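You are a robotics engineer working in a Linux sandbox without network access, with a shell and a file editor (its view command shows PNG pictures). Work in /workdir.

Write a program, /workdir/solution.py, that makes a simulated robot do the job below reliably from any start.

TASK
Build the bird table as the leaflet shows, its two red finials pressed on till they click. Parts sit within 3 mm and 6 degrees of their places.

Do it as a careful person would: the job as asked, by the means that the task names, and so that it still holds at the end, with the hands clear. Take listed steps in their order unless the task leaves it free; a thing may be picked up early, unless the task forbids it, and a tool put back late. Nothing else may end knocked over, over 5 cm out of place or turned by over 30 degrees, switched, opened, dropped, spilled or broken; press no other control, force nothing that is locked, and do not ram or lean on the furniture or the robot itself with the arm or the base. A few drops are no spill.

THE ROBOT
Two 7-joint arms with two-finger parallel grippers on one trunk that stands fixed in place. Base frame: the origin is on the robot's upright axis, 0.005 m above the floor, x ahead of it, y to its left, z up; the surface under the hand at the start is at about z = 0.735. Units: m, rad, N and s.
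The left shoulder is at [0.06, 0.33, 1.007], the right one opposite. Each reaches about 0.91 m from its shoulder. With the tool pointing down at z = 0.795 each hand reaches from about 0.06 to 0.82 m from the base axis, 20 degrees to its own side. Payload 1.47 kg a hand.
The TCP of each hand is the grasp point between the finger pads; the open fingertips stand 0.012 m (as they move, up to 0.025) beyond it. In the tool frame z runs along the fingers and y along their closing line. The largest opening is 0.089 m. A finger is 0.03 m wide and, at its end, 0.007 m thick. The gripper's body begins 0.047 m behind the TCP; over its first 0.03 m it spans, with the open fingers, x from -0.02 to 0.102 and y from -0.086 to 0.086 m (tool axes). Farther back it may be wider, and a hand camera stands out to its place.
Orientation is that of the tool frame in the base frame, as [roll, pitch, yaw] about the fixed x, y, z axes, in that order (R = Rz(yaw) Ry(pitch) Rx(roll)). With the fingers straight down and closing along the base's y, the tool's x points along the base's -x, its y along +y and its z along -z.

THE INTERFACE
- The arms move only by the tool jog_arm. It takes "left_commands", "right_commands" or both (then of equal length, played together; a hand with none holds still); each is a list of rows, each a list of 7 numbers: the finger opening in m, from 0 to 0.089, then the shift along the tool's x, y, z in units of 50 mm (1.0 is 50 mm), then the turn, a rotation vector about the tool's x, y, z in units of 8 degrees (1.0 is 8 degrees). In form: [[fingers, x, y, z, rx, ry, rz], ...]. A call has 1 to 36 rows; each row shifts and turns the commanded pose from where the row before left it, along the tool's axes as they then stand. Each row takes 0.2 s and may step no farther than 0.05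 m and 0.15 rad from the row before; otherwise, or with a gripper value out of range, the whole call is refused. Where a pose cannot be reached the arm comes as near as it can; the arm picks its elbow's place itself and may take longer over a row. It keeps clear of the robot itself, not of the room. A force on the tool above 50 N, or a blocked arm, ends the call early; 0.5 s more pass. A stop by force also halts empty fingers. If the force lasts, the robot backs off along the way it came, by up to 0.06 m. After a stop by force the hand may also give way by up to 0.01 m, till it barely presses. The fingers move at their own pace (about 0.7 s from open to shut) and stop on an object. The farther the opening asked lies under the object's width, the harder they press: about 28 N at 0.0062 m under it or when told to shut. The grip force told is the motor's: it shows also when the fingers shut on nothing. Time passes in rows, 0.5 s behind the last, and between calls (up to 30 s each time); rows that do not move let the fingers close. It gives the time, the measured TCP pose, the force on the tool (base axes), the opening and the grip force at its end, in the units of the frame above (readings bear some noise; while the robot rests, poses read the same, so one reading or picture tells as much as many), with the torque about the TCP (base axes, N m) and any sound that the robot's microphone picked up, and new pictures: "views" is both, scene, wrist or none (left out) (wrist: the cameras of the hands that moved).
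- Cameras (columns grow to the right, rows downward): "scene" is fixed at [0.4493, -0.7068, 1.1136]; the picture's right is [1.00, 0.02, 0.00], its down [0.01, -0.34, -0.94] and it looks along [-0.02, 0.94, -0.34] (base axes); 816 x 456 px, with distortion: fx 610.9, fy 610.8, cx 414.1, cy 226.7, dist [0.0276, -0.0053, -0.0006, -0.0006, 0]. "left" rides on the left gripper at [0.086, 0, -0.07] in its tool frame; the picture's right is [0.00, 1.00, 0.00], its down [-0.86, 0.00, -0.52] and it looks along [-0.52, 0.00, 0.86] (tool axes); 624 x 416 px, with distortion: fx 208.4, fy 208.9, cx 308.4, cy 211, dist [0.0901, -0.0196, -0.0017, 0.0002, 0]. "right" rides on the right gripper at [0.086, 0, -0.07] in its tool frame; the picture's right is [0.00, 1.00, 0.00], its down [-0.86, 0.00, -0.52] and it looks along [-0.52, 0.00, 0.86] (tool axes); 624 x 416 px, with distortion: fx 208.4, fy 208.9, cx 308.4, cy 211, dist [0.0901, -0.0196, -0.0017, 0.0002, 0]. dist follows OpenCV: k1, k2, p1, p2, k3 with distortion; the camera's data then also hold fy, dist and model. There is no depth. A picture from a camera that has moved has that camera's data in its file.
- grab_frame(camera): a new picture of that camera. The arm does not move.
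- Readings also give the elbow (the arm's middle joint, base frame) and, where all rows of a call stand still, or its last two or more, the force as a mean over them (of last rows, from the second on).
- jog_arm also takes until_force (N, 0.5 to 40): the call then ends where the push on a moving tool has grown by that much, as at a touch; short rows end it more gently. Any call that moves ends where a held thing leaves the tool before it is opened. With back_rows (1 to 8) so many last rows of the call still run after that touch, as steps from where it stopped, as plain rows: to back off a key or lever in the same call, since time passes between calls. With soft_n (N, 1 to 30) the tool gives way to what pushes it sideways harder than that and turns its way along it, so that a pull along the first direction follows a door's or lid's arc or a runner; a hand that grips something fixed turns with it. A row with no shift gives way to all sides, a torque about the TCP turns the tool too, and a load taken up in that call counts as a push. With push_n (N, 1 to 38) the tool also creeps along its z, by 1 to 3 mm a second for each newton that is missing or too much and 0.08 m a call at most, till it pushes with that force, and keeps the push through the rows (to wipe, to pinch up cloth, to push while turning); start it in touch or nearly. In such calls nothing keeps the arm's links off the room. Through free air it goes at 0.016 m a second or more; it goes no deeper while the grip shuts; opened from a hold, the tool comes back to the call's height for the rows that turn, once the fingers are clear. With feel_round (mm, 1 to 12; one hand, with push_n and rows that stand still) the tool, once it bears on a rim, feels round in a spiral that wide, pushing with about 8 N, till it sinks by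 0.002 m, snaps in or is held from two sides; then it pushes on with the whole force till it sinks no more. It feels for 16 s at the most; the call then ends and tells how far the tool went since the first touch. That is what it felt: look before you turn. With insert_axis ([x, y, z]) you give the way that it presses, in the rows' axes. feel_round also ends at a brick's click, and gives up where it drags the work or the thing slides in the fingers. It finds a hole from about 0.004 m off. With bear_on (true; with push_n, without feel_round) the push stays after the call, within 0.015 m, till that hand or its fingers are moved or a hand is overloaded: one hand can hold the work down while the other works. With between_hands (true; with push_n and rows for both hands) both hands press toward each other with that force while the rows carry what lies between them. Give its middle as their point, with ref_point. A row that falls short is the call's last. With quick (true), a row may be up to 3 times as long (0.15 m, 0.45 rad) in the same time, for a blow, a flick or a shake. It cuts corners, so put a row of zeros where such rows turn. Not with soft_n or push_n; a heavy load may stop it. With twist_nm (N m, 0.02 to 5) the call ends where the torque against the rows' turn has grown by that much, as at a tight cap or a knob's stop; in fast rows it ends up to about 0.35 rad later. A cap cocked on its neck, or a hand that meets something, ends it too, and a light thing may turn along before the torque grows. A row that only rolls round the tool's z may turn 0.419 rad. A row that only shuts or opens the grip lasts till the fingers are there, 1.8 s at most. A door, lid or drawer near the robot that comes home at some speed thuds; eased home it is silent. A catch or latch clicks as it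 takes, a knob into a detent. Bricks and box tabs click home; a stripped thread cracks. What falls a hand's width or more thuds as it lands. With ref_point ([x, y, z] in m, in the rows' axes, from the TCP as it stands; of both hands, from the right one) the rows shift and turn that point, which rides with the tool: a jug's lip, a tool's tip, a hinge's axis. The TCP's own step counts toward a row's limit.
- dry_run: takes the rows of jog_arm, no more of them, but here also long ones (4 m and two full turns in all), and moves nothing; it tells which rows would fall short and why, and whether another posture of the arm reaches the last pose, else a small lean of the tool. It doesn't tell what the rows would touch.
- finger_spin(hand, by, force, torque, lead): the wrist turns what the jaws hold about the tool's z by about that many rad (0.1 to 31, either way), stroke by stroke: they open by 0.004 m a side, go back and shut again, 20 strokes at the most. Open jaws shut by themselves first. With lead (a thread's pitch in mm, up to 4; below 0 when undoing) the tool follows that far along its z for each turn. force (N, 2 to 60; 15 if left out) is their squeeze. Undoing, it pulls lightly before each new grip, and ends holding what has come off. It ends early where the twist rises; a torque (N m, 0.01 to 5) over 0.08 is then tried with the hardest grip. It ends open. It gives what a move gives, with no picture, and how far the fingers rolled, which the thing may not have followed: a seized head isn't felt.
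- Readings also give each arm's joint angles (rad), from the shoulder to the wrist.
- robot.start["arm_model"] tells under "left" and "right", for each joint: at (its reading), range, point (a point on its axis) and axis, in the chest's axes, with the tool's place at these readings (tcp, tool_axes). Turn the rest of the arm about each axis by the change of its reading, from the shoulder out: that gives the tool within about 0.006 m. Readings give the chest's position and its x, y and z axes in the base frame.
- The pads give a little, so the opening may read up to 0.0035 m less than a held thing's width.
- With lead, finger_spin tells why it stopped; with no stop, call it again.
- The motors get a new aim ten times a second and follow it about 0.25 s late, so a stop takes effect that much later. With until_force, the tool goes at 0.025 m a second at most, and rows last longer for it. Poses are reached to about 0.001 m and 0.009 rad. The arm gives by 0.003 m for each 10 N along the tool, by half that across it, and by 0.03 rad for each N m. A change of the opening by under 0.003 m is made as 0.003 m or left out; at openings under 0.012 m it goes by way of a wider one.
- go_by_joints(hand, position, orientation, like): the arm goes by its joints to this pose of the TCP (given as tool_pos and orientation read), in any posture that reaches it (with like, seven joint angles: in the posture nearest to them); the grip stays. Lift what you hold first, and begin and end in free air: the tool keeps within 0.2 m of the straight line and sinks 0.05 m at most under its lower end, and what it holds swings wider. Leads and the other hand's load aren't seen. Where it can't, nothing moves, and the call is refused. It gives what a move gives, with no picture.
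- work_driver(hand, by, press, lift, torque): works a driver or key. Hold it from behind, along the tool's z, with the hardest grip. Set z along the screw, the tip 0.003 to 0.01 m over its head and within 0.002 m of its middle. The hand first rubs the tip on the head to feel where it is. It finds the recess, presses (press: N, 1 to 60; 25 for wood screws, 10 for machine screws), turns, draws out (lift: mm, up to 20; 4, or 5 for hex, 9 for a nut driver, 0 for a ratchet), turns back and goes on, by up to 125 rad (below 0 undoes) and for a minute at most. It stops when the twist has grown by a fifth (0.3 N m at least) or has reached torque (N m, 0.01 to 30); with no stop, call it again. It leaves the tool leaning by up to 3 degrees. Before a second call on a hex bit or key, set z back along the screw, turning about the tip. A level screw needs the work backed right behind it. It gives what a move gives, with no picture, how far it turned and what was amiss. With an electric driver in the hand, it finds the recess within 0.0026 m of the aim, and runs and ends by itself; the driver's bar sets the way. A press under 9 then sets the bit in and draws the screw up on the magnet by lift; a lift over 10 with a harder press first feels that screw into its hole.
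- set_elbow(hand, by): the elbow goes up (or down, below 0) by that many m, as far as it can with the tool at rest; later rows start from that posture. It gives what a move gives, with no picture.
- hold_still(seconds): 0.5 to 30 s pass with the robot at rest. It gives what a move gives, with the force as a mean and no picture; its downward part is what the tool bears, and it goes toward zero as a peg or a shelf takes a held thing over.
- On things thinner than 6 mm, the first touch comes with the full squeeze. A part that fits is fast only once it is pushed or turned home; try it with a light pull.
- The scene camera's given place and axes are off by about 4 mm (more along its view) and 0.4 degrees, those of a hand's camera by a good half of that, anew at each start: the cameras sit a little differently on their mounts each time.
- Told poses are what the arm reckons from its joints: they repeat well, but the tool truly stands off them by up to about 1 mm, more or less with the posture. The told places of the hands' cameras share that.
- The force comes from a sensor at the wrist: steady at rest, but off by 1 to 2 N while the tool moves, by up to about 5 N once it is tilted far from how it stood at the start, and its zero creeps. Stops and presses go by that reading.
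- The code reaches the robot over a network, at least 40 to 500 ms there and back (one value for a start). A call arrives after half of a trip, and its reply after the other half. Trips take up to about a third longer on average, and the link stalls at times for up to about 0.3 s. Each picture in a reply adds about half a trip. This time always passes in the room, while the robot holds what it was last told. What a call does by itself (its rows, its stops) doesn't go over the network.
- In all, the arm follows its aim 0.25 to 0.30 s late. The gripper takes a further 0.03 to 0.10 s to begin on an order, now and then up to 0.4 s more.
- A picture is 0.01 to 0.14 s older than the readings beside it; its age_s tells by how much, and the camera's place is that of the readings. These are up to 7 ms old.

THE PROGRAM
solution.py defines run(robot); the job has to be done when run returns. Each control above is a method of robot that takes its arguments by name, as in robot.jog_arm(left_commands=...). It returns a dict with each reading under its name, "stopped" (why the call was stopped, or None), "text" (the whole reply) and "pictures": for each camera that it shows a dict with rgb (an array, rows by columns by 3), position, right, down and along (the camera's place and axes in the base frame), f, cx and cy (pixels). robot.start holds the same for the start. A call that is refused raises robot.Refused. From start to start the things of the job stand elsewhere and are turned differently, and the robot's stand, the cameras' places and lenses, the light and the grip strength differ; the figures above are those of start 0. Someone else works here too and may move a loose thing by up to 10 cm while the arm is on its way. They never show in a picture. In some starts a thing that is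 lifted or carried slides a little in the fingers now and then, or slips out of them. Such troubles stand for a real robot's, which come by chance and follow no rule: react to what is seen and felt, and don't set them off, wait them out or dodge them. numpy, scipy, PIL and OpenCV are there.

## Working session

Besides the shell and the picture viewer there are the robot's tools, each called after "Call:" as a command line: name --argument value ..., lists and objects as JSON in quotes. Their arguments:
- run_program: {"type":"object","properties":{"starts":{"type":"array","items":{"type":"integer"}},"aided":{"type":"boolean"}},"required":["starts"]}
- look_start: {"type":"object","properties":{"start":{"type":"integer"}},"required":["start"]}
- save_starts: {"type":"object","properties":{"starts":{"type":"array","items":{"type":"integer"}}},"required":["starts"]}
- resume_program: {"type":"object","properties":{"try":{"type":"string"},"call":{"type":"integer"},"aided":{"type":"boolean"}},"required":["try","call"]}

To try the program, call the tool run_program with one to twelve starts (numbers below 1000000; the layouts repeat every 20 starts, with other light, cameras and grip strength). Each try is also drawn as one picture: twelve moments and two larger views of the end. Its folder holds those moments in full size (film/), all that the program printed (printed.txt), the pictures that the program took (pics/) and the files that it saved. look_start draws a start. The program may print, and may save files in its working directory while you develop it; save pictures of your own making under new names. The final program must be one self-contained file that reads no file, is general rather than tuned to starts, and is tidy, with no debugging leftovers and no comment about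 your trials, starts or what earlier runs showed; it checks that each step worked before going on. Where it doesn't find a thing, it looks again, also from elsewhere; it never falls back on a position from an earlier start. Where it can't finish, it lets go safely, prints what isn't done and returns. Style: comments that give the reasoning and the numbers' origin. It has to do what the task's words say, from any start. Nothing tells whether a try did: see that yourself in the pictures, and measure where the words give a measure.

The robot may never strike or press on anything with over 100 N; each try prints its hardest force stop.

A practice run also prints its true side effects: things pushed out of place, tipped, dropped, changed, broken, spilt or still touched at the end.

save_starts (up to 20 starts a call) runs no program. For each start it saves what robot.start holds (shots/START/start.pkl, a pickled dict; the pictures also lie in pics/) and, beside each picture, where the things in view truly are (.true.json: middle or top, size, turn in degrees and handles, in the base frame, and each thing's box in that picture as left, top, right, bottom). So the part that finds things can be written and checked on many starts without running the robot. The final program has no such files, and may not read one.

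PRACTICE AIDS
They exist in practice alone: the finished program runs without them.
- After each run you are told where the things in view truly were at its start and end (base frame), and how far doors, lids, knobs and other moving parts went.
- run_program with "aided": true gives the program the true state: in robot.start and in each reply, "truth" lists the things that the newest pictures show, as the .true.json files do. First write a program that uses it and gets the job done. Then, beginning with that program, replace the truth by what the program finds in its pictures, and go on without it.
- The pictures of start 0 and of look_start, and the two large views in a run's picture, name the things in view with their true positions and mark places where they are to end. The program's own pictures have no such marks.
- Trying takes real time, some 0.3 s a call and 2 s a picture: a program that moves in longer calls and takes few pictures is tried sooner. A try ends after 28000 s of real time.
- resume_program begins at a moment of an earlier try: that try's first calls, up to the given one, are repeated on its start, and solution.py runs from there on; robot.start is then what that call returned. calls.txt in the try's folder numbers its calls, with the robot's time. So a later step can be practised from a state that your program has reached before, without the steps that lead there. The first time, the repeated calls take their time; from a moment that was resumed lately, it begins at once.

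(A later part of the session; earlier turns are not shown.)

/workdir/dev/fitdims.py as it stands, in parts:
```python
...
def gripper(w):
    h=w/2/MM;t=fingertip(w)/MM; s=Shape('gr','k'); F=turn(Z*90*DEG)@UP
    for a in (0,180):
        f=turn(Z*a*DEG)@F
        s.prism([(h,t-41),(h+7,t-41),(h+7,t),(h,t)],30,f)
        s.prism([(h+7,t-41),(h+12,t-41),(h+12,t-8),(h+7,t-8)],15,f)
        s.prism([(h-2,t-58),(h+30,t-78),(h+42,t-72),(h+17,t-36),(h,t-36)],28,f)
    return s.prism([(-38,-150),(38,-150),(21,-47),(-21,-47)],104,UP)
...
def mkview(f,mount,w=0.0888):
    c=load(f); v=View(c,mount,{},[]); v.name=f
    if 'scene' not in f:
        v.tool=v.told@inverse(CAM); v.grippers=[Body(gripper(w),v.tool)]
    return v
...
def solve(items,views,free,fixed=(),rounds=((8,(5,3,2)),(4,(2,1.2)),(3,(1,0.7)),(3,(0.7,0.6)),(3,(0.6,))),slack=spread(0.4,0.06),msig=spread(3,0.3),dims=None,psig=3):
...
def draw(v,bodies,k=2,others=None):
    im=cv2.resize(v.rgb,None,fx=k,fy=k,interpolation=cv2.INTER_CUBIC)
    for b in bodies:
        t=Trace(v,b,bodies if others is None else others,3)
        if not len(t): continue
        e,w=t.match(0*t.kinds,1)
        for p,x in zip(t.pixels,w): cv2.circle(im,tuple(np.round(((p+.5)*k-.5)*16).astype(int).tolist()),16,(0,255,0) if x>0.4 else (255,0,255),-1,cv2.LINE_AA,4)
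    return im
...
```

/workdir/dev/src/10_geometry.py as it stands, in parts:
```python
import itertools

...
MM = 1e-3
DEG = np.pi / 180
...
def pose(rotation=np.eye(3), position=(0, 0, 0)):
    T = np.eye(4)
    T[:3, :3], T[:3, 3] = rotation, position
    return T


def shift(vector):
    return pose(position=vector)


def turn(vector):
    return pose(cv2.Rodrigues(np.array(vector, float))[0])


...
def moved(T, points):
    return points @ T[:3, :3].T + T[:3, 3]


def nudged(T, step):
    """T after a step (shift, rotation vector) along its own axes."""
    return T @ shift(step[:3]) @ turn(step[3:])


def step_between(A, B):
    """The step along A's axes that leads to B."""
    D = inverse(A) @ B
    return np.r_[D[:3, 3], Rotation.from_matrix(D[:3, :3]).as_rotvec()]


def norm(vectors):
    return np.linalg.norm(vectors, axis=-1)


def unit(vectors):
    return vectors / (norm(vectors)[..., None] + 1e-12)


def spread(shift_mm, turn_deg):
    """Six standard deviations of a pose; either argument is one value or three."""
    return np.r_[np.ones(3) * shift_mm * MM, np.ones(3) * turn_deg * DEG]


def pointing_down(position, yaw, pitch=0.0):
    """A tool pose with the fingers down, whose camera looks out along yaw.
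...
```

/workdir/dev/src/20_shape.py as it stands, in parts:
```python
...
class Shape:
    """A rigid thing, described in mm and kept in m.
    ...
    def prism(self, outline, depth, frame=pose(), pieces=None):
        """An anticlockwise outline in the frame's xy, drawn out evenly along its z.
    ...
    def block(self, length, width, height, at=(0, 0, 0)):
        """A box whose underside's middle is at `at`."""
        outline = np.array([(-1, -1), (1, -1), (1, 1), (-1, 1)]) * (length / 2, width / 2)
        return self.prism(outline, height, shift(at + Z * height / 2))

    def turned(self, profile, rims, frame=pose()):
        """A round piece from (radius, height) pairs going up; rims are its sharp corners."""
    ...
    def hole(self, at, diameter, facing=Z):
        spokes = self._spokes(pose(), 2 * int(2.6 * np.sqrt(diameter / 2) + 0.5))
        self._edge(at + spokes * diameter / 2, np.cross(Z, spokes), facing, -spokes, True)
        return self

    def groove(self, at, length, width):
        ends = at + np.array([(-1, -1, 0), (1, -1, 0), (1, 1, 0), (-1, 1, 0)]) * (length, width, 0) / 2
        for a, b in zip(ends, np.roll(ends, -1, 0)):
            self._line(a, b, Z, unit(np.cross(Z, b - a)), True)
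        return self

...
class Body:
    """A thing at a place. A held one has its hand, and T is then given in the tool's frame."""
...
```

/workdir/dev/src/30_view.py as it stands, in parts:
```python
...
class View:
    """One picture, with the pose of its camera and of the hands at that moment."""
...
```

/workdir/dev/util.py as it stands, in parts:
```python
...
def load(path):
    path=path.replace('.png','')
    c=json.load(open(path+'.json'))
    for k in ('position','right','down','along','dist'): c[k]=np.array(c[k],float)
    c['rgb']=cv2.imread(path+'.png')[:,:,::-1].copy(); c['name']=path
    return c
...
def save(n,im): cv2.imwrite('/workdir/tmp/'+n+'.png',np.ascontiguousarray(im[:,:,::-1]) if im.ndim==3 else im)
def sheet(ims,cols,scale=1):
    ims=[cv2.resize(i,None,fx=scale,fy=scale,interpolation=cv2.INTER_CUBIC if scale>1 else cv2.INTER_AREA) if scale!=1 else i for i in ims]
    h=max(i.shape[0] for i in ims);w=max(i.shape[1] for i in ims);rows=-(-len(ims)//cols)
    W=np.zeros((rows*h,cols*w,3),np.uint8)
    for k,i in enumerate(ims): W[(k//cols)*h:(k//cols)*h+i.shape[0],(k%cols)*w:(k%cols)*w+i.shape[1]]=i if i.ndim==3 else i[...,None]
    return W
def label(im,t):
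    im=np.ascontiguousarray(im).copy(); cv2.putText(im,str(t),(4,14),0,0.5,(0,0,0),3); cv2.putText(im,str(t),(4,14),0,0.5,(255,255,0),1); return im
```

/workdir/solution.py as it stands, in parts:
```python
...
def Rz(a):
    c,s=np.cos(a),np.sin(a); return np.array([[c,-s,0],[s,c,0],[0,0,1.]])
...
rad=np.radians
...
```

View /workdir/tmp/a.png

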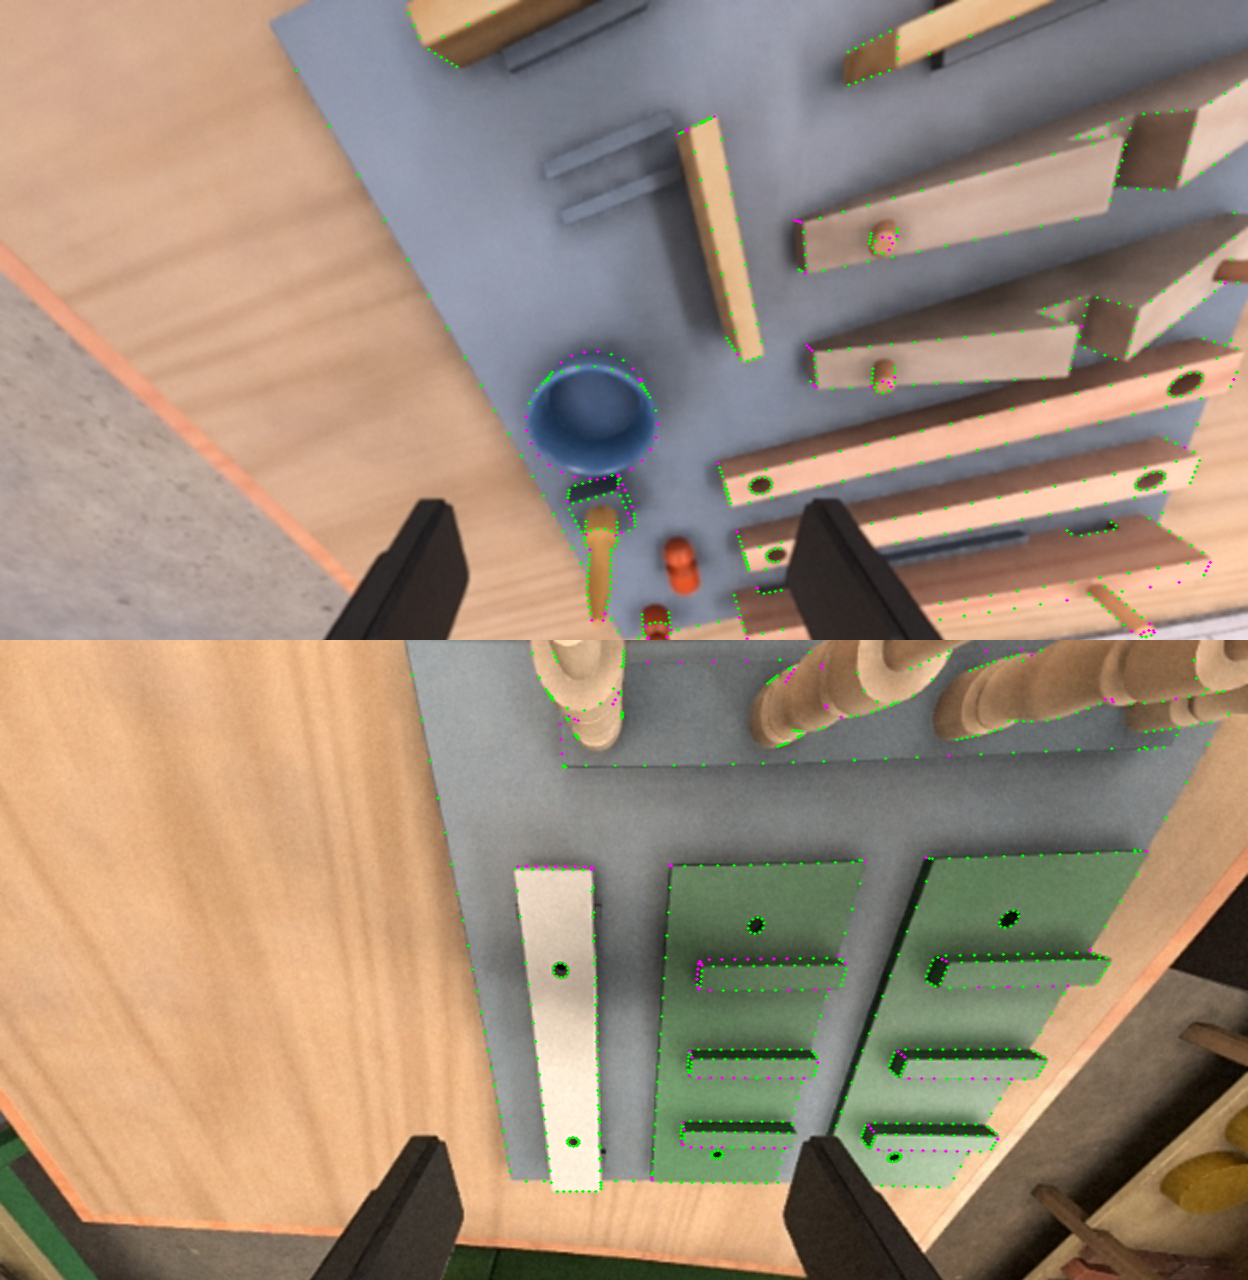

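```bash
cd /workdir/dev; cat > fd2.py <<'EOF'
from fitdims import *
ims=[]
for run,todo in (('005_start0',dict(gable=(s_gable,43.5,15),ridge=(s_ridge,32,15),peg=(s_peg,36,12),finial=(s_finial,32,11),dish=(s_dish,27,8))),('005_start2',dict(post=(s_post,117,15),panel=(s_panel,20,11)))):
    S=sorted(glob.glob(f'../runs/{run}/pics/*scene.png'))[1:]
    Ls=[l for l in open(f'../runs/{run}/log.txt') if l.startswith('POSE')]
    m=np.zeros(6)
    for name,(fn,h,dep) in todo.items():
        V=[]
        for f,l in zip(S,Ls):
            if l.split()[1]!=name: continue
            p,r=eval(l.split(' ',2)[2].replace('] [','],[')); v=mkview(f,m); T=shift(p)@turn(r); v.tools={'h':T}
            v.grippers=[Body(gripper(dict(gable=.018,ridge=.014,peg=.01,finial=.0165,dish=.054,post=.01,panel=.014)[name]),T)]; V.append(v)
        T=shift((0,0,(25.5+h-dep)*MM))@turn(Y*np.pi)@turn(Z*(-90*DEG if name=='panel' else 0))
        I=[(fn,Body(None,T,'h'),spread((2,0.3,2),(0.5,3,0.5)))]
        solve(I,V,[],rounds=((30,(20,10,6)),(12,(6,3))),msig=spread(5,0.5))
        d=solve(I,V,[fn],rounds=((8,(4,3)),(6,(2,)),(4,(1.5,)),(4,(1.2,))),msig=spread(5,0.5),psig=1.0,fixed=[(s_gable,'L'),(s_ridge,'L'),(s_peg,'R'),(s_post,'R'),(s_dish,'R'),(s_panel,'W'),(s_panel,'L')],slack=spread(0.7,0.1))
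        if name in('peg','finial','dish','post'): ims.append(draw(V[1],[I[0][1]])[:,600:1060] if name!='dish' else draw(V[1],[I[0][1]])[:,500:960])
save('a',sheet(ims,4,0.8))
g=lambda s,x,y:load(f'../shots/{s}/pics/000_scene')['rgb'][y:y+110,x:x+130]
save('b',sheet([g(5,240,320),g(4,190,320),g(10,180,320)],3,3.5))
EOF
python3 fd2.py | grep -v ^rms
```

```text
s_gable L=70.00 W=17.39 e=9.71 sl=27.94 nw=8.10 nz=29.00 dx=49.71 dd=6.89 dh=14.94 hx=55.03 hd=10.80
s_ridge L=104.00 W=13.21 H=30.08 n0=70.51 n1=89.53 nz=6.13 dx=60.01 dd=7.00 dh=22.77
s_peg t=13.17 r=4.01 R=8.00 a=17.86 b=22.00 r2=4.86 c=44.49 rt=2.37 top=59.15
s_finial R=9.15 a=15.72 rn=6.07 n=16.76 r1=7.69 h1=20.81 rb=8.01 hb=24.59 r2=7.12 h2=28.40 rt=2.87 top=31.85 hd=7.62
s_dish r0=24.18 r1=24.63 h1=7.63 R=27.00 h2=26.03 Rt=24.33 H=27.38
s_post t=14.23 r=5.05 R=10.00 a=15.64 n1=19.50 rn=8.11 b1=23.61 rb=9.78 w1=27.53 rw=7.50 m=45.57 rm=9.47 w2=63.37 b2=67.43 n2=71.02 a2=75.94 H=90.72 top=116.67
s_panel L=216.00 W=92.00 H=7.98 hx=80.47 hy=0.10 hd=8.07 bx=56.47 by=-8.91 bl=73.46 bw=13.60 bh=11.62
```

View /workdir/tmp/a.png

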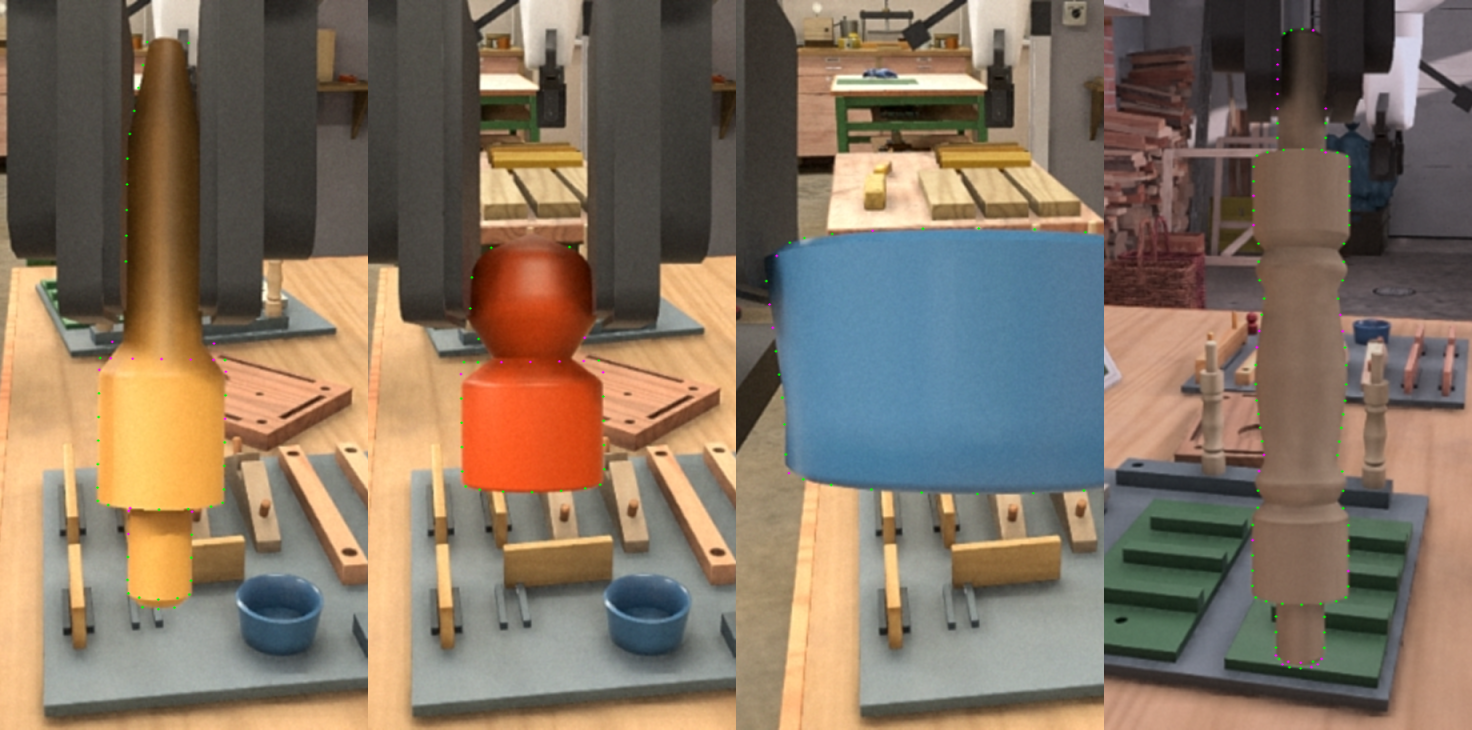

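View /workdir/tmp/b.png

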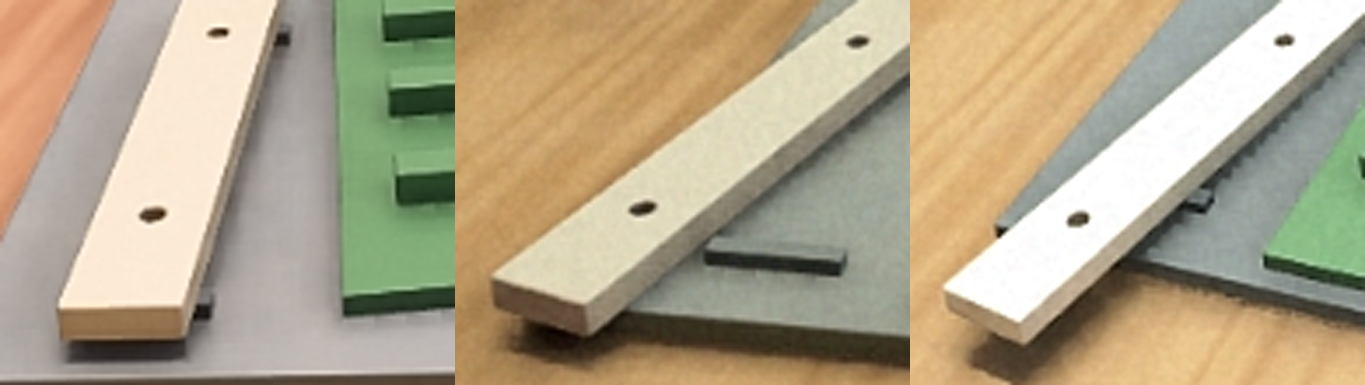

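```bash
cd /workdir/dev
python3 -c "
from util import *; from base0 import Rz,rad
for s in range(20):
    T=json.load(open(f'../shots/{s}/pics/000_scene.true.json'))['things']
    f=T[0]; c=np.array(f['centre']); R=Rz(rad(f['yaw']))
    L=np.array([.06,.33]);Rr=np.array([.06,-.33])
    d=lambda p,S:int(1000*np.linalg.norm(np.array(p)[:2]-S))
    P=[c+R@np.array([x,y,0])*1e-3 for x,y in((0,64),(0,-64),(89,0),(-89,0))]
    Q=[c+R@np.array([x,y,0])*1e-3 for x in(80,-80) for y in (55,-55)]
    pg=[t for t in T if 'peg' in t['name']][0]; Rt=Rz(rad(pg['yaw']+90)); o=np.array(pg['centre'])
    ridge=o+Rt@[.103,.156,0]; fin=o+Rt@[.102,0,0]
    po=[t for t in T if 'post' in t['name']][3]; cap=np.array(po['centre'])+Rz(rad(po['yaw']+90))@[.022,.16,0]
    print(s,'slatL',[d(p,L) for p in P],'R',[d(p,Rr) for p in P],'postL',max(d(p,L) for p in Q),'ridge R/L',d(ridge,Rr),d(ridge,L),'fin',d(fin,Rr),d(fin,L),'cap',d(cap,L),'post',d(po['centre'],L))
"
```

```text
0 slatL [464, 410, 515, 354] R [762, 634, 700, 706] postL 529 ridge R/L 657 679 fin 624 788 cap 532 post 495
1 slatL [420, 501, 393, 529] R [598, 719, 693, 634] postL 554 ridge R/L 682 736 fin 671 853 cap 508 post 494
2 slatL [554, 434, 530, 471] R [773, 678, 667, 787] postL 575 ridge R/L 663 691 fin 610 785 cap 619 post 561
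3 slatL [566, 499, 456, 607] R [635, 706, 596, 744] postL 626 ridge R/L 582 730 fin 539 830 cap 595 post 551
4 slatL [629, 655, 552, 726] R [637, 758, 673, 731] postL 729 ridge R/L 641 846 fin 597 928 cap 759 post 709
5 slatL [576, 558, 652, 476] R [915, 806, 910, 816] postL 652 ridge R/L 798 733 fin 754 820 cap 672 post 619
6 slatL [480, 558, 589, 449] R [740, 686, 793, 631] postL 613 ridge R/L 627 694 fin 589 801 cap 551 post 486
7 slatL [579, 494, 471, 603] R [609, 665, 556, 715] postL 630 ridge R/L 627 800 fin 632 922 cap 506 post 525
8 slatL [613, 701, 722, 594] R [726, 695, 794, 622] postL 751 ridge R/L 594 799 fin 546 885 cap 724 post 680
9 slatL [566, 672, 672, 573] R [687, 676, 767, 589] postL 709 ridge R/L 663 841 fin 650 947 cap 620 post 613
10 slatL [626, 588, 520, 690] R [786, 860, 751, 895] postL 697 ridge R/L 739 766 fin 708 865 cap 637 post 598
11 slatL [519, 641, 561, 611] R [654, 745, 764, 639] postL 658 ridge R/L 678 804 fin 662 911 cap 581 post 562
12 slatL [454, 582, 531, 519] R [750, 812, 858, 703] postL 583 ridge R/L 678 665 fin 634 767 cap 532 post 480
13 slatL [508, 532, 604, 429] R [860, 773, 883, 752] postL 607 ridge R/L 712 654 fin 668 755 cap 563 post 508
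14 slatL [575, 689, 676, 597] R [623, 623, 709, 531] postL 718 ridge R/L 603 849 fin 593 956 cap 615 post 605
15 slatL [465, 443, 362, 537] R [749, 842, 736, 858] postL 539 ridge R/L 715 609 fin 667 711 cap 558 post 495
16 slatL [422, 524, 530, 424] R [715, 687, 785, 612] postL 564 ridge R/L 613 698 fin 560 794 cap 599 post 538
17 slatL [629, 607, 528, 703] R [645, 743, 639, 753] postL 705 ridge R/L 714 858 fin 684 949 cap 673 post 653
18 slatL [481, 506, 403, 577] R [599, 725, 651, 683] postL 580 ridge R/L 584 715 fin 552 825 cap 592 post 533
19 slatL [549, 649, 547, 656] R [724, 846, 815, 763] postL 691 ridge R/L 738 773 fin 726 884 cap 551 post 532
```

```bash
cd /workdir/dev/src; cat > 25_kit.py <<'EOF'
# ----------------------------------------------------------------------------
# The kit. Sizes are in mm, measured on the parts in close pictures.
# A part's origin is the middle of the face it stands on when built, x along its length.
# ----------------------------------------------------------------------------

UPRIGHT = turn(X * 90 * DEG)   # for outlines drawn in x and z
HALF_TURN = turn(Z * 180 * DEG)
ROOF_PITCH = 28 * DEG
TRAY_HEIGHT = 11.3 * MM


def add_dowel(shape, height, frame):
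    shape.turned([(3.45, 0), (3.45, height - 1.2), (2.5, height)], [2], frame)


def floor_shape():
    shape = Shape("floor", "wood").block(200, 150, 18)
    for side in (-1, 1):
        shape.hole((80 * side, 55, 18), 10).hole((80 * side, -55, 18), 10)
        shape.groove((0, 64 * side, 18), 124.4, 8.3).groove((89 * side, 0, 18), 8.3, 74.4)
    return shape.hole((-30, 0, 18), 49.7).hole((38, 0, 18), 7.8)


def gable_shape():
    outline = [(-70, 0), (70, 0), (70, 9.7), (7.3, 43), (7.3, 27.7),
               (-7.3, 27.7), (-7.3, 43), (-70, 9.7)]
    shape = Shape("gable", "wood")
    shape.prism(outline, 18, UPRIGHT, [(0, 1, 2, 4, 5, 7), (2, 3, 4), (5, 6, 7)])
    for side in (-1, 1):
        add_dowel(shape, 15, shift((49.6 * side, 0, 20.6)) @ turn(Y * side * ROOF_PITCH))
        shape.hole((55 * side, 0, 0), 10.6, -Z)
    return shape


def ridge_shape():
    right = [(70.5, 0), (70.5, 6.1), (89.5, 6.1), (89.5, 0), (104, 0), (104, 30)]
    outline = right + [(-x, z) for x, z in right[::-1]]
    shape = Shape("ridge beam", "wood")
    shape.prism(outline, 14, UPRIGHT, [(0, 1, 10, 11), (2, 3, 4, 5), (6, 7, 8, 9), (2, 5, 6, 9)])
    for side in (-1, 1):
        add_dowel(shape, 23, shift((60 * side, 0, 30)))
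    return shape


def drilled_board(name, colour, size, hole_x, diameter):
    shape = Shape(name, colour).block(*size)
    for x in (-hole_x, hole_x):
        shape.hole((x, 0, size[2]), diameter).hole((x, 0, 0), diameter, -Z)
    return shape


def panel_shape():
    shape = drilled_board("roof panel", "green", (216, 92, 8), 80, 8.1)
    for x in (-56, 0, 56):
        shape.block(13.6, 73.4, 11.8, (x, -9, 8))  # the battens run out at the eaves, -y
    return shape


def post_shape():
    lower = [(10, 0), (10, 15.5), (7.8, 19.5), (9.7, 23), (7.5, 28), (9.5, 41)]
    upper = [(radius, 90 - height) for radius, height in lower[::-1]]
    profile = [(3.8, -14), (5, -12.5), (5, 0)] + lower + upper + [(5, 90), (5, 114.5), (3.8, 116)]
    return Shape("post", "wood").turned(profile, [0, 1, 3, 14, 17])


def small_parts_tray():
    shape = Shape("tray of small parts", "grey").block(329.6, 299.6, 11.3)
    shape.block(27.5, 27.5, 14, (40, -120, 11.3))  # the peg's stand
    for x, y, gap, length in [(-143, 72, 7.5, 74), (-100, 72, 7.5, 74), (-143, -65, 7.5, 44),
                              (-100, -65, 7.5, 44), (143, 36, 10.5, 104)]:
        for side in (-1, 1):
            shape.block(4, length, 5, (x + side * gap, y, 11.3))  # rails beside thin parts
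    return shape


def roof_tray():
    shape = Shape("tray of roof parts", "grey").block(329.6, 299.6, 11.3)
    shape.block(240, 30, 15, (-15, -126, 11.3))  # the posts' rack
    return shape.block(48, 8, 6, (112, -46, 11.3)).block(48, 8, 6, (112, 114, 11.3))


def leaflet_shape():
    leaning = turn(X * 60 * DEG)
    return Shape("leaflet", "white").prism([(-220, 0), (220, 0), (220, 310), (-220, 310)], 4, leaning)


FLOOR = floor_shape()
LONG_SLAT = Shape("long slat", "wood").block(123.6, 7.9, 29.9)
SHORT_SLAT = Shape("short slat", "wood").block(73.6, 7.9, 29.9)
DISH = Shape("seed dish", "blue").turned([(24.2, 0), (24.5, 7.5), (27, 25.6), (26, 26.4)], [0, 2])
PEG = Shape("apple peg", "wood").turned(
    [(2.8, -13), (4, -11.5), (4, 0), (8, 0), (8, 16.3), (5, 20.5), (4.9, 47), (2, 58)], [0, 1, 3, 4])
POST = post_shape()
BEAM = drilled_board("wall plate", "wood", (192, 18, 16), 80, 10.4)
GABLE = gable_shape()
RIDGE = ridge_shape()
PANEL = panel_shape()
CAP = drilled_board("ridge cap", "white", (215.6, 36, 12), 60, 8.1)
FINIAL = Shape("finial", "red").turned(
    [(9, 0), (9, 13.6), (5.2, 16), (8.5, 22), (8, 26.7), (4.5, 30.4), (1, 31.6)], [0, 1]
).hole((0, 0, 0), 7.4, -Z)
TRAYS = [small_parts_tray(), roof_tray()]
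LEAFLET = leaflet_shape()


# ----------------------------------------------------------------------------
# The gripper
# ----------------------------------------------------------------------------

WIDE_OPEN = 0.089


def fingertip(opening):
    """How far the fingertips stand beyond the TCP: each finger swings on a 55 mm link."""
    return 0.0255 - 0.055 + np.sqrt(0.055 ** 2 - (opening / 2 - 0.009) ** 2)


@functools.lru_cache(maxsize=None)
def gripper_shape(opening_mm):
    shape = Shape("gripper", "black")
    pad, tip = opening_mm / 2, fingertip(opening_mm * MM) / MM
    for frame in (turn(Z * 90 * DEG) @ UPRIGHT, turn(Z * -90 * DEG) @ UPRIGHT):
        for outline, width in [([(0, -41), (7, -41), (7, 0), (0, 0)], 30),         # pad
                               ([(7, -41), (13, -41), (13, -8), (7, -8)], 15),     # its backing
                               ([(0, -60), (30, -78), (42, -72), (17, -36), (0, -36)], 28)]:
            shape.prism(np.add(outline, (pad, tip)), width, frame)
    shape.prism([(-40, -150), (40, -150), (21, -47), (-21, -47)], 104, UPRIGHT)    # housing
    shape.prism([(-56, -115), (-28, -115), (-28, -74), (-56, -74)], 36, UPRIGHT)   # plug
    return shape.prism([(34, -125), (88, -98), (105, -79), (92, -62), (72, -72), (34, -110)],
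                       32, UPRIGHT)                                                # camera


EOF
sed -i 's/^import itertools/import functools\nimport itertools/' 10_geometry.py
cat > 50_arm.py <<'EOF'
# ----------------------------------------------------------------------------
# The arms
# ----------------------------------------------------------------------------

class Setback(Exception):
    """A step did not work out; looking again and starting it anew may help."""


class Kinematics:
    """One arm's geometry, from the robot's own model of it."""

    def __init__(self, start, side):
        model, chest = start["arm_model"][side], np.array(start["chest position"])
        self.zero = np.array(model["at"])
        self.low, self.high = (np.array(model["range"]) + (0.12, -0.12)).T  # keep off the stops
        self.points, self.axes = model["point"] + chest, unit(np.array(model["axis"]))
        rotation = Rotation.from_euler("xyz", start[side + "_orientation"]).as_matrix()
        self.tool = pose(rotation, model["tcp"] + chest)
        self.shoulder = self.points[0]
        self.sense = np.sign(self.axes[0, 2])  # the arms mirror each other

    def chain(self, joints):
        """Tool poses, joint places and joint axes for rows of joint angles."""
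        T = np.tile(np.eye(4), (len(joints), 1, 1))
        points, axes = np.zeros((2, len(joints), 7, 3))
        for i, angle in enumerate((joints - self.zero).T[..., None, None]):
            R = T[:, :3, :3]
            points[:, i], axes[:, i] = R @ self.points[i] + T[:, :3, 3], R @ self.axes[i]
            K = np.cross(np.eye(3), self.axes[i])
            T[:, :3, :3] = R @ (np.eye(3) + np.sin(angle) * K + (1 - np.cos(angle)) * (K @ K))
            T[:, :3, 3] = points[:, i] - T[:, :3, :3] @ self.points[i]
        return T @ self.tool, points, axes

    def bearing(self, position):
        offset = position - self.shoulder
        return np.arctan2(offset[..., 1], offset[..., 0])

    def postures(self, targets):
        """Elbow-up joint angles for tool poses, and which of the poses are well within reach."""
        targets = np.reshape(targets, (-1, 4, 4))
        joints = np.tile([0, 0.3, 0, 1.7, 0, 1.14, 0], (len(targets), 1))  # tool straight down
        joints[:, 0] = self.sense * self.bearing(targets[:, :3, 3] - 0.2 * targets[:, :3, 2])
        roll = self.chain(joints)[0].transpose(0, 2, 1)[:, :3, :3] @ targets[:, :3, :3]
        joints[:, 6] = self.sense * np.arctan2(roll[:, 1, 0] - roll[:, 0, 1],
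                                               roll[:, 0, 0] + roll[:, 1, 1])
        for round_ in range(24):
            # The spare joint is spent on keeping the three rolling joints near their middles.
            pull = np.array([0, 0, 1, 0, 0.1, 0, 0.01]) * (2e-4 if round_ < 18 else 0)
            joints = np.clip(joints, self.low, self.high)
            tools, points, axes = self.chain(joints)
            twist = Rotation.from_matrix(targets[:, :3, :3] @ tools[:, :3, :3].transpose(0, 2, 1))
            error = np.hstack([targets[:, :3, 3] - tools[:, :3, 3], 0.3 * twist.as_rotvec()])
            J = np.concatenate([np.cross(axes, tools[:, None, :3, 3] - points), 0.3 * axes], 2)
            step = np.linalg.solve(J @ J.transpose(0, 2, 1) + np.diag(pull + 2e-4),
                                   J @ error[..., None] - (pull * joints)[..., None])[..., 0]
            joints = joints + step / np.maximum(1, np.abs(step).max(1, keepdims=True) / 0.4)
        # The arm is straight at an elbow reading of 0.4; 0.75 leaves 1 cm of reach in hand.
        good = (norm(error) < 0.5 * MM) & (joints[:, 3] > 0.75) & (np.abs(joints[:, 2]) < 0.7)
        return np.clip(joints, self.low, self.high), good


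class Arm:
    """One arm's readings and its plain moves."""

    def __init__(self, rig, side):
        self.rig, self.side = rig, side
        self.kinematics = Kinematics(rig.robot.start, side)
        self.mount = np.zeros(6)
        self.read(rig.robot.start)
        self.aim, self.jaws = self.T, WIDE_OPEN  # what the arm was last told

    def read(self, reply):
        rotation = Rotation.from_euler("xyz", reply[self.side + "_orientation"]).as_matrix()
        self.T = pose(rotation, reply[self.side + "_tool_pos"])
        self.joints = np.array(reply[self.side + "_joint angles"])
        self.force = np.array(reply[self.side + "_wrist_force"])
        self.opening = reply[self.side + "_gripper_width"]

    def reaches(self, targets):
        return self.kinematics.postures(targets)[1]

    def jog(self, rows, **options):
        rows = [[float(self.jaws), *map(float, row / spread(50, 8))] for row in rows]
        return self.rig.call("jog_arm", **{self.side + "_commands": rows}, **options)

    def swing(self, target, joints):
        """Go by the joints, which also brings a drifted elbow back up."""
        reply = self.rig.call(
            "go_by_joints", hand=self.side, position=target[:3, 3].tolist(), like=joints.tolist(),
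            orientation=Rotation.from_matrix(target[:3, :3]).as_euler("xyz").tolist())
        self.aim = self.T if reply["stopped"] else target
        if reply["stopped"]:
            raise Setback(f"the {self.side} arm was stopped on its way")

    def line(self, target, pace=25 * MM, touch=None):
        """Go straight, pace m a row. With touch (N), stop at a contact and tell if there was one."""
        start = self.aim
        way = step_between(start, target)
        count = int(min(max(norm(way[:3]) / pace, norm(way[3:]) / 0.1) + 1, 36))
        stations = [nudged(start, way * i / count) for i in range(count + 1)]
        reply = self.jog([step_between(a, b) for a, b in zip(stations, stations[1:])],
                         **({"until_force": touch} if touch else {}))
        touched = bool(reply["stopped"])
        self.aim = target
        if touched:  # the robot then aims at the point of the line that the tool has got to
            gone = step_between(start, self.T)[:3] @ way[:3] / (way[:3] @ way[:3] + 1e-12)
            self.aim = nudged(start, way * np.clip(gone, 0, 1))
        if np.any(np.abs(step_between(self.aim, self.T)) > spread(4, 1.5)) and not touch:
            self.aim = self.T
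            raise Setback(f"the {self.side} arm fell short")
        return touched

    def set_jaws(self, opening):
        self.jaws = float(np.clip(opening, 0, WIDE_OPEN))
        self.jog([np.zeros(6)])


class Rig:
    """The robot: its two arms, its cameras and its microphone."""

    def __init__(self, robot):
        self.robot = robot
        self.arms = [Arm(self, "left"), Arm(self, "right")]
        self.mounts = {"scene": np.zeros(6), **{arm.side: arm.mount for arm in self.arms}}

    def call(self, control, **arguments):
        try:
            reply = getattr(self.robot, control)(**arguments)
        except self.robot.Refused as refusal:
            raise Setback(f"{control} was refused: {refusal}") from refusal
        for arm in self.arms:
            if arm.side + "_tool_pos" in reply:
                arm.read(reply)
        return reply

    def view(self, camera, reply=None):
        reply = reply or self.call("grab_frame", camera=camera)
        grippers = [Body(gripper_shape(round(arm.opening / MM)), arm.T) for arm in self.arms]
        return View(reply["pictures"][camera], self.mounts[camera],
                    {arm: arm.T for arm in self.arms}, grippers)


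EOF
cd ..; cat > rec.py <<'EOF'
# ---- dev recorder -----------------------------------------------------------
import pickle as _pk, time as _tm, traceback as _tb
np.set_printoptions(precision=2,suppress=True,linewidth=200)
_LOG=None; _REC=None
def log(*a):
    print(f'[{_REC.n if _REC else 0}]',*a,file=_LOG,flush=True)
class _Rec:
    def __init__(s,robot):
        s.r=robot; s.start=robot.start; s.Refused=robot.Refused; s.f=open('rec.pkl','wb'); s.n=0; s.put('start',{},robot.start); s.t=0
    def put(s,name,k,o):
        if isinstance(o,dict):
            o=dict(o); o['pictures']={c:{a:b for a,b in p.items() if a!='rgb'} for c,p in o.get('pictures',{}).items()}
        _pk.dump((name,k,o),s.f); s.f.flush()
    def __getattr__(s,name):
        def f(**k):
            s.n+=1; t=_tm.time()
            try: o=getattr(s.r,name)(**k)
            except s.Refused as e: s.put(name,k,str(e)); log('REFUSED',name,e); raise
            s.t+=_tm.time()-t
            s.put(name,k,o)
            for key in o:
                if 'sound' in key or 'heard' in key: log('SOUND',o[key])
            return o
        return f
_run=run
def run(robot):
    global _LOG,_REC
    _LOG=open('log.txt','w'); _REC=_Rec(robot); t=_tm.time()
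    try: _run(_REC)
    except Exception: log(_tb.format_exc()); raise
    finally: log('wall',round(_tm.time()-t),'in calls',round(_REC.t),'cpu',round(_tm.process_time()))
EOF
cat > ex4.py <<'EOF'
def run(robot):
    import os,time
    log(os.getcwd(),os.path.exists('/workdir/dev/rec.py'),os.cpu_count(),time.time())
    rig=Rig(robot);L,R=rig.arms
    T=list(robot.start['truth'])
    def go(a,t):
        for i in range(30):
            q,ok=a.kinematics.postures(t)
            if ok[0]: break
            t=shift(unit((a.kinematics.shoulder-t[:3,3])*(1,1,0))*0.01)@t
        a.swing(t,q[0])
    pg=[t for t in T if 'peg' in t['name']][0]; po=[t for t in T if 'post' in t['name']]; fl=T[0]; z=fl['foot_top_z'][0]
    TR=shift((*pg['centre'][:2],z))@turn(Z*(pg['yaw']+90)*DEG)@shift((-.04,.12,0))
    TL=shift((*np.mean([p['centre'][:2] for p in po],0),z))@turn(Z*(po[0]['yaw']+90)*DEG)@shift((.015,.126,0))
    for a,tr,ys,s in((R,TR,(0.0,-0.25),-1),(L,TL,(0.25,0.55),1)):
        if a is R: go(L,pointing_down((0.33,0.55,1.07),-90*DEG))
        for y,yaw in zip(ys,(-s*90,-s*90)):
            go(a,pointing_down((0.52,y,1.07),yaw*DEG,10*DEG)); rig.view(a.side)
        c=tr[:3,3]
        for yaw in (45,135,225,315):
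            w=a.kinematics.bearing(c)-s*yaw*DEG
            go(a,pointing_down(c+Z*0.19-0.04*np.array([np.cos(w),np.sin(w),0]),w,15*DEG)); rig.view(a.side)
        p=moved(TR,np.array([-.12,-.132,.0113])) if a is R else np.array([*fl['centre'][:2],z+.018])+turn(Z*fl['yaw']*DEG)[:3,0]*0.015
        w=a.kinematics.bearing(p)+np.pi
        go(a,pointing_down(p+Z*0.19,w)); a.set_jaws(0.018); a.line(pointing_down(p+Z*0.05,w)); rig.view(a.side)
        log('touch',a.line(pointing_down(p+Z*0.02,w),pace=1.5*MM,touch=2),a.T[:3,3]/MM,p/MM)
        a.line(pointing_down(p+Z*0.2,w)); go(a,pointing_down((0.33,0.55*s,1.07),-s*90*DEG))
EOF
cat src/*.py ex4.py rec.py > ../solution.py; cd ..; python3 -c "import solution"
```

```text
(no output)
```

Call:
run_program --starts '[0]' --aided true

```text
start 0: the program ran to its end; ended at 77 s after 39 calls; force stops 0; side effects: none; picture: runs/006_start0/film.png
truly, at the start (base frame, m): bird table floor middle [0.481, 0.227, 0.744], turned -39.0 degrees; long rim slat middle [0.353, -0.03, 0.761], turned -81.0 degrees; short rim slat middle [0.375, -0.166, 0.761], turned -81.0 degrees; long rim slat middle [0.396, -0.024, 0.761], turned -81.0 degrees; short rim slat middle [0.446, -0.126, 0.761], turned -169.0 degrees; blue seed dish middle [0.502, -0.183, 0.76], turned 20.0 degrees; apple peg middle [0.564, -0.192, 0.783], turned -81.0 degrees; turned post middle [0.34, 0.386, 0.812], turned -73.0 degrees; turned post middle [0.407, 0.406, 0.812], turned -73.0 degrees; turned post middle [0.474, 0.426, 0.812], turned -73.0 degrees; turned post middle [0.541, 0.447, 0.812], turned -73.0 degrees; wall plate beam middle [0.543, -0.033, 0.754], turned -81.0 degrees; bird table gable middle [0.442, -0.026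, 0.768], turned 9.0 degrees; green roof panel middle [0.302, 0.541, 0.756], turned -73.0 degrees; wall plate beam middle [0.592, -0.025, 0.754], turned -81.0 degrees; bird table gable middle [0.491, -0.019, 0.768], turned 9.0 degrees
truly, at the end (base frame, m): bird table floor middle [0.481, 0.227, 0.744], turned -39.0 degrees; long rim slat middle [0.353, -0.03, 0.761], turned -81.0 degrees; short rim slat middle [0.375, -0.166, 0.761], turned -81.0 degrees; long rim slat middle [0.396, -0.024, 0.761], turned -81.0 degrees; short rim slat middle [0.446, -0.126, 0.761], turned -169.0 degrees; blue seed dish middle [0.502, -0.183, 0.76], turned 20.0 degrees; apple peg middle [0.564, -0.192, 0.783], turned -81.0 degrees; turned post middle [0.34, 0.386, 0.812], turned -73.0 degrees; turned post middle [0.407, 0.406, 0.812], turned -73.0 degrees; turned post middle [0.474, 0.426, 0.812], turned -73.0 degrees; turned post middle [0.541, 0.447, 0.812], turned -73.0 degrees; wall plate beam middle [0.543, -0.033, 0.754], turned -81.0 degrees; bird table gable middle [0.442, -0.026, 0.768], turned 9.0 degrees; green roof panel middle [0.302, 0.541, 0.756], turned -73.0 degrees; wall plate beam middle [0.592, -0.025, 0.754], turned -81.0 degrees; bird table gable middle [0.491, -0.019, 0.768], turned 9.0 degrees
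```

```bash
cd /workdir/runs/; cat 006*/log.txt; ls 006*
```

```text
[0] /workdir/runs/006_start0 True 2 1799047101.997858
[18] touch True [ 407.5 -229.3  771.6] [ 407.85 -228.88  746.3 ]
[37] touch True [493.2 217.5 778.4] [492.66 217.56 753.  ]
[39] wall 73 in calls 73 cpu 1
calls.txt
film
film.png
log.txt
pics
printed.txt
rec.pkl
solution.py
```

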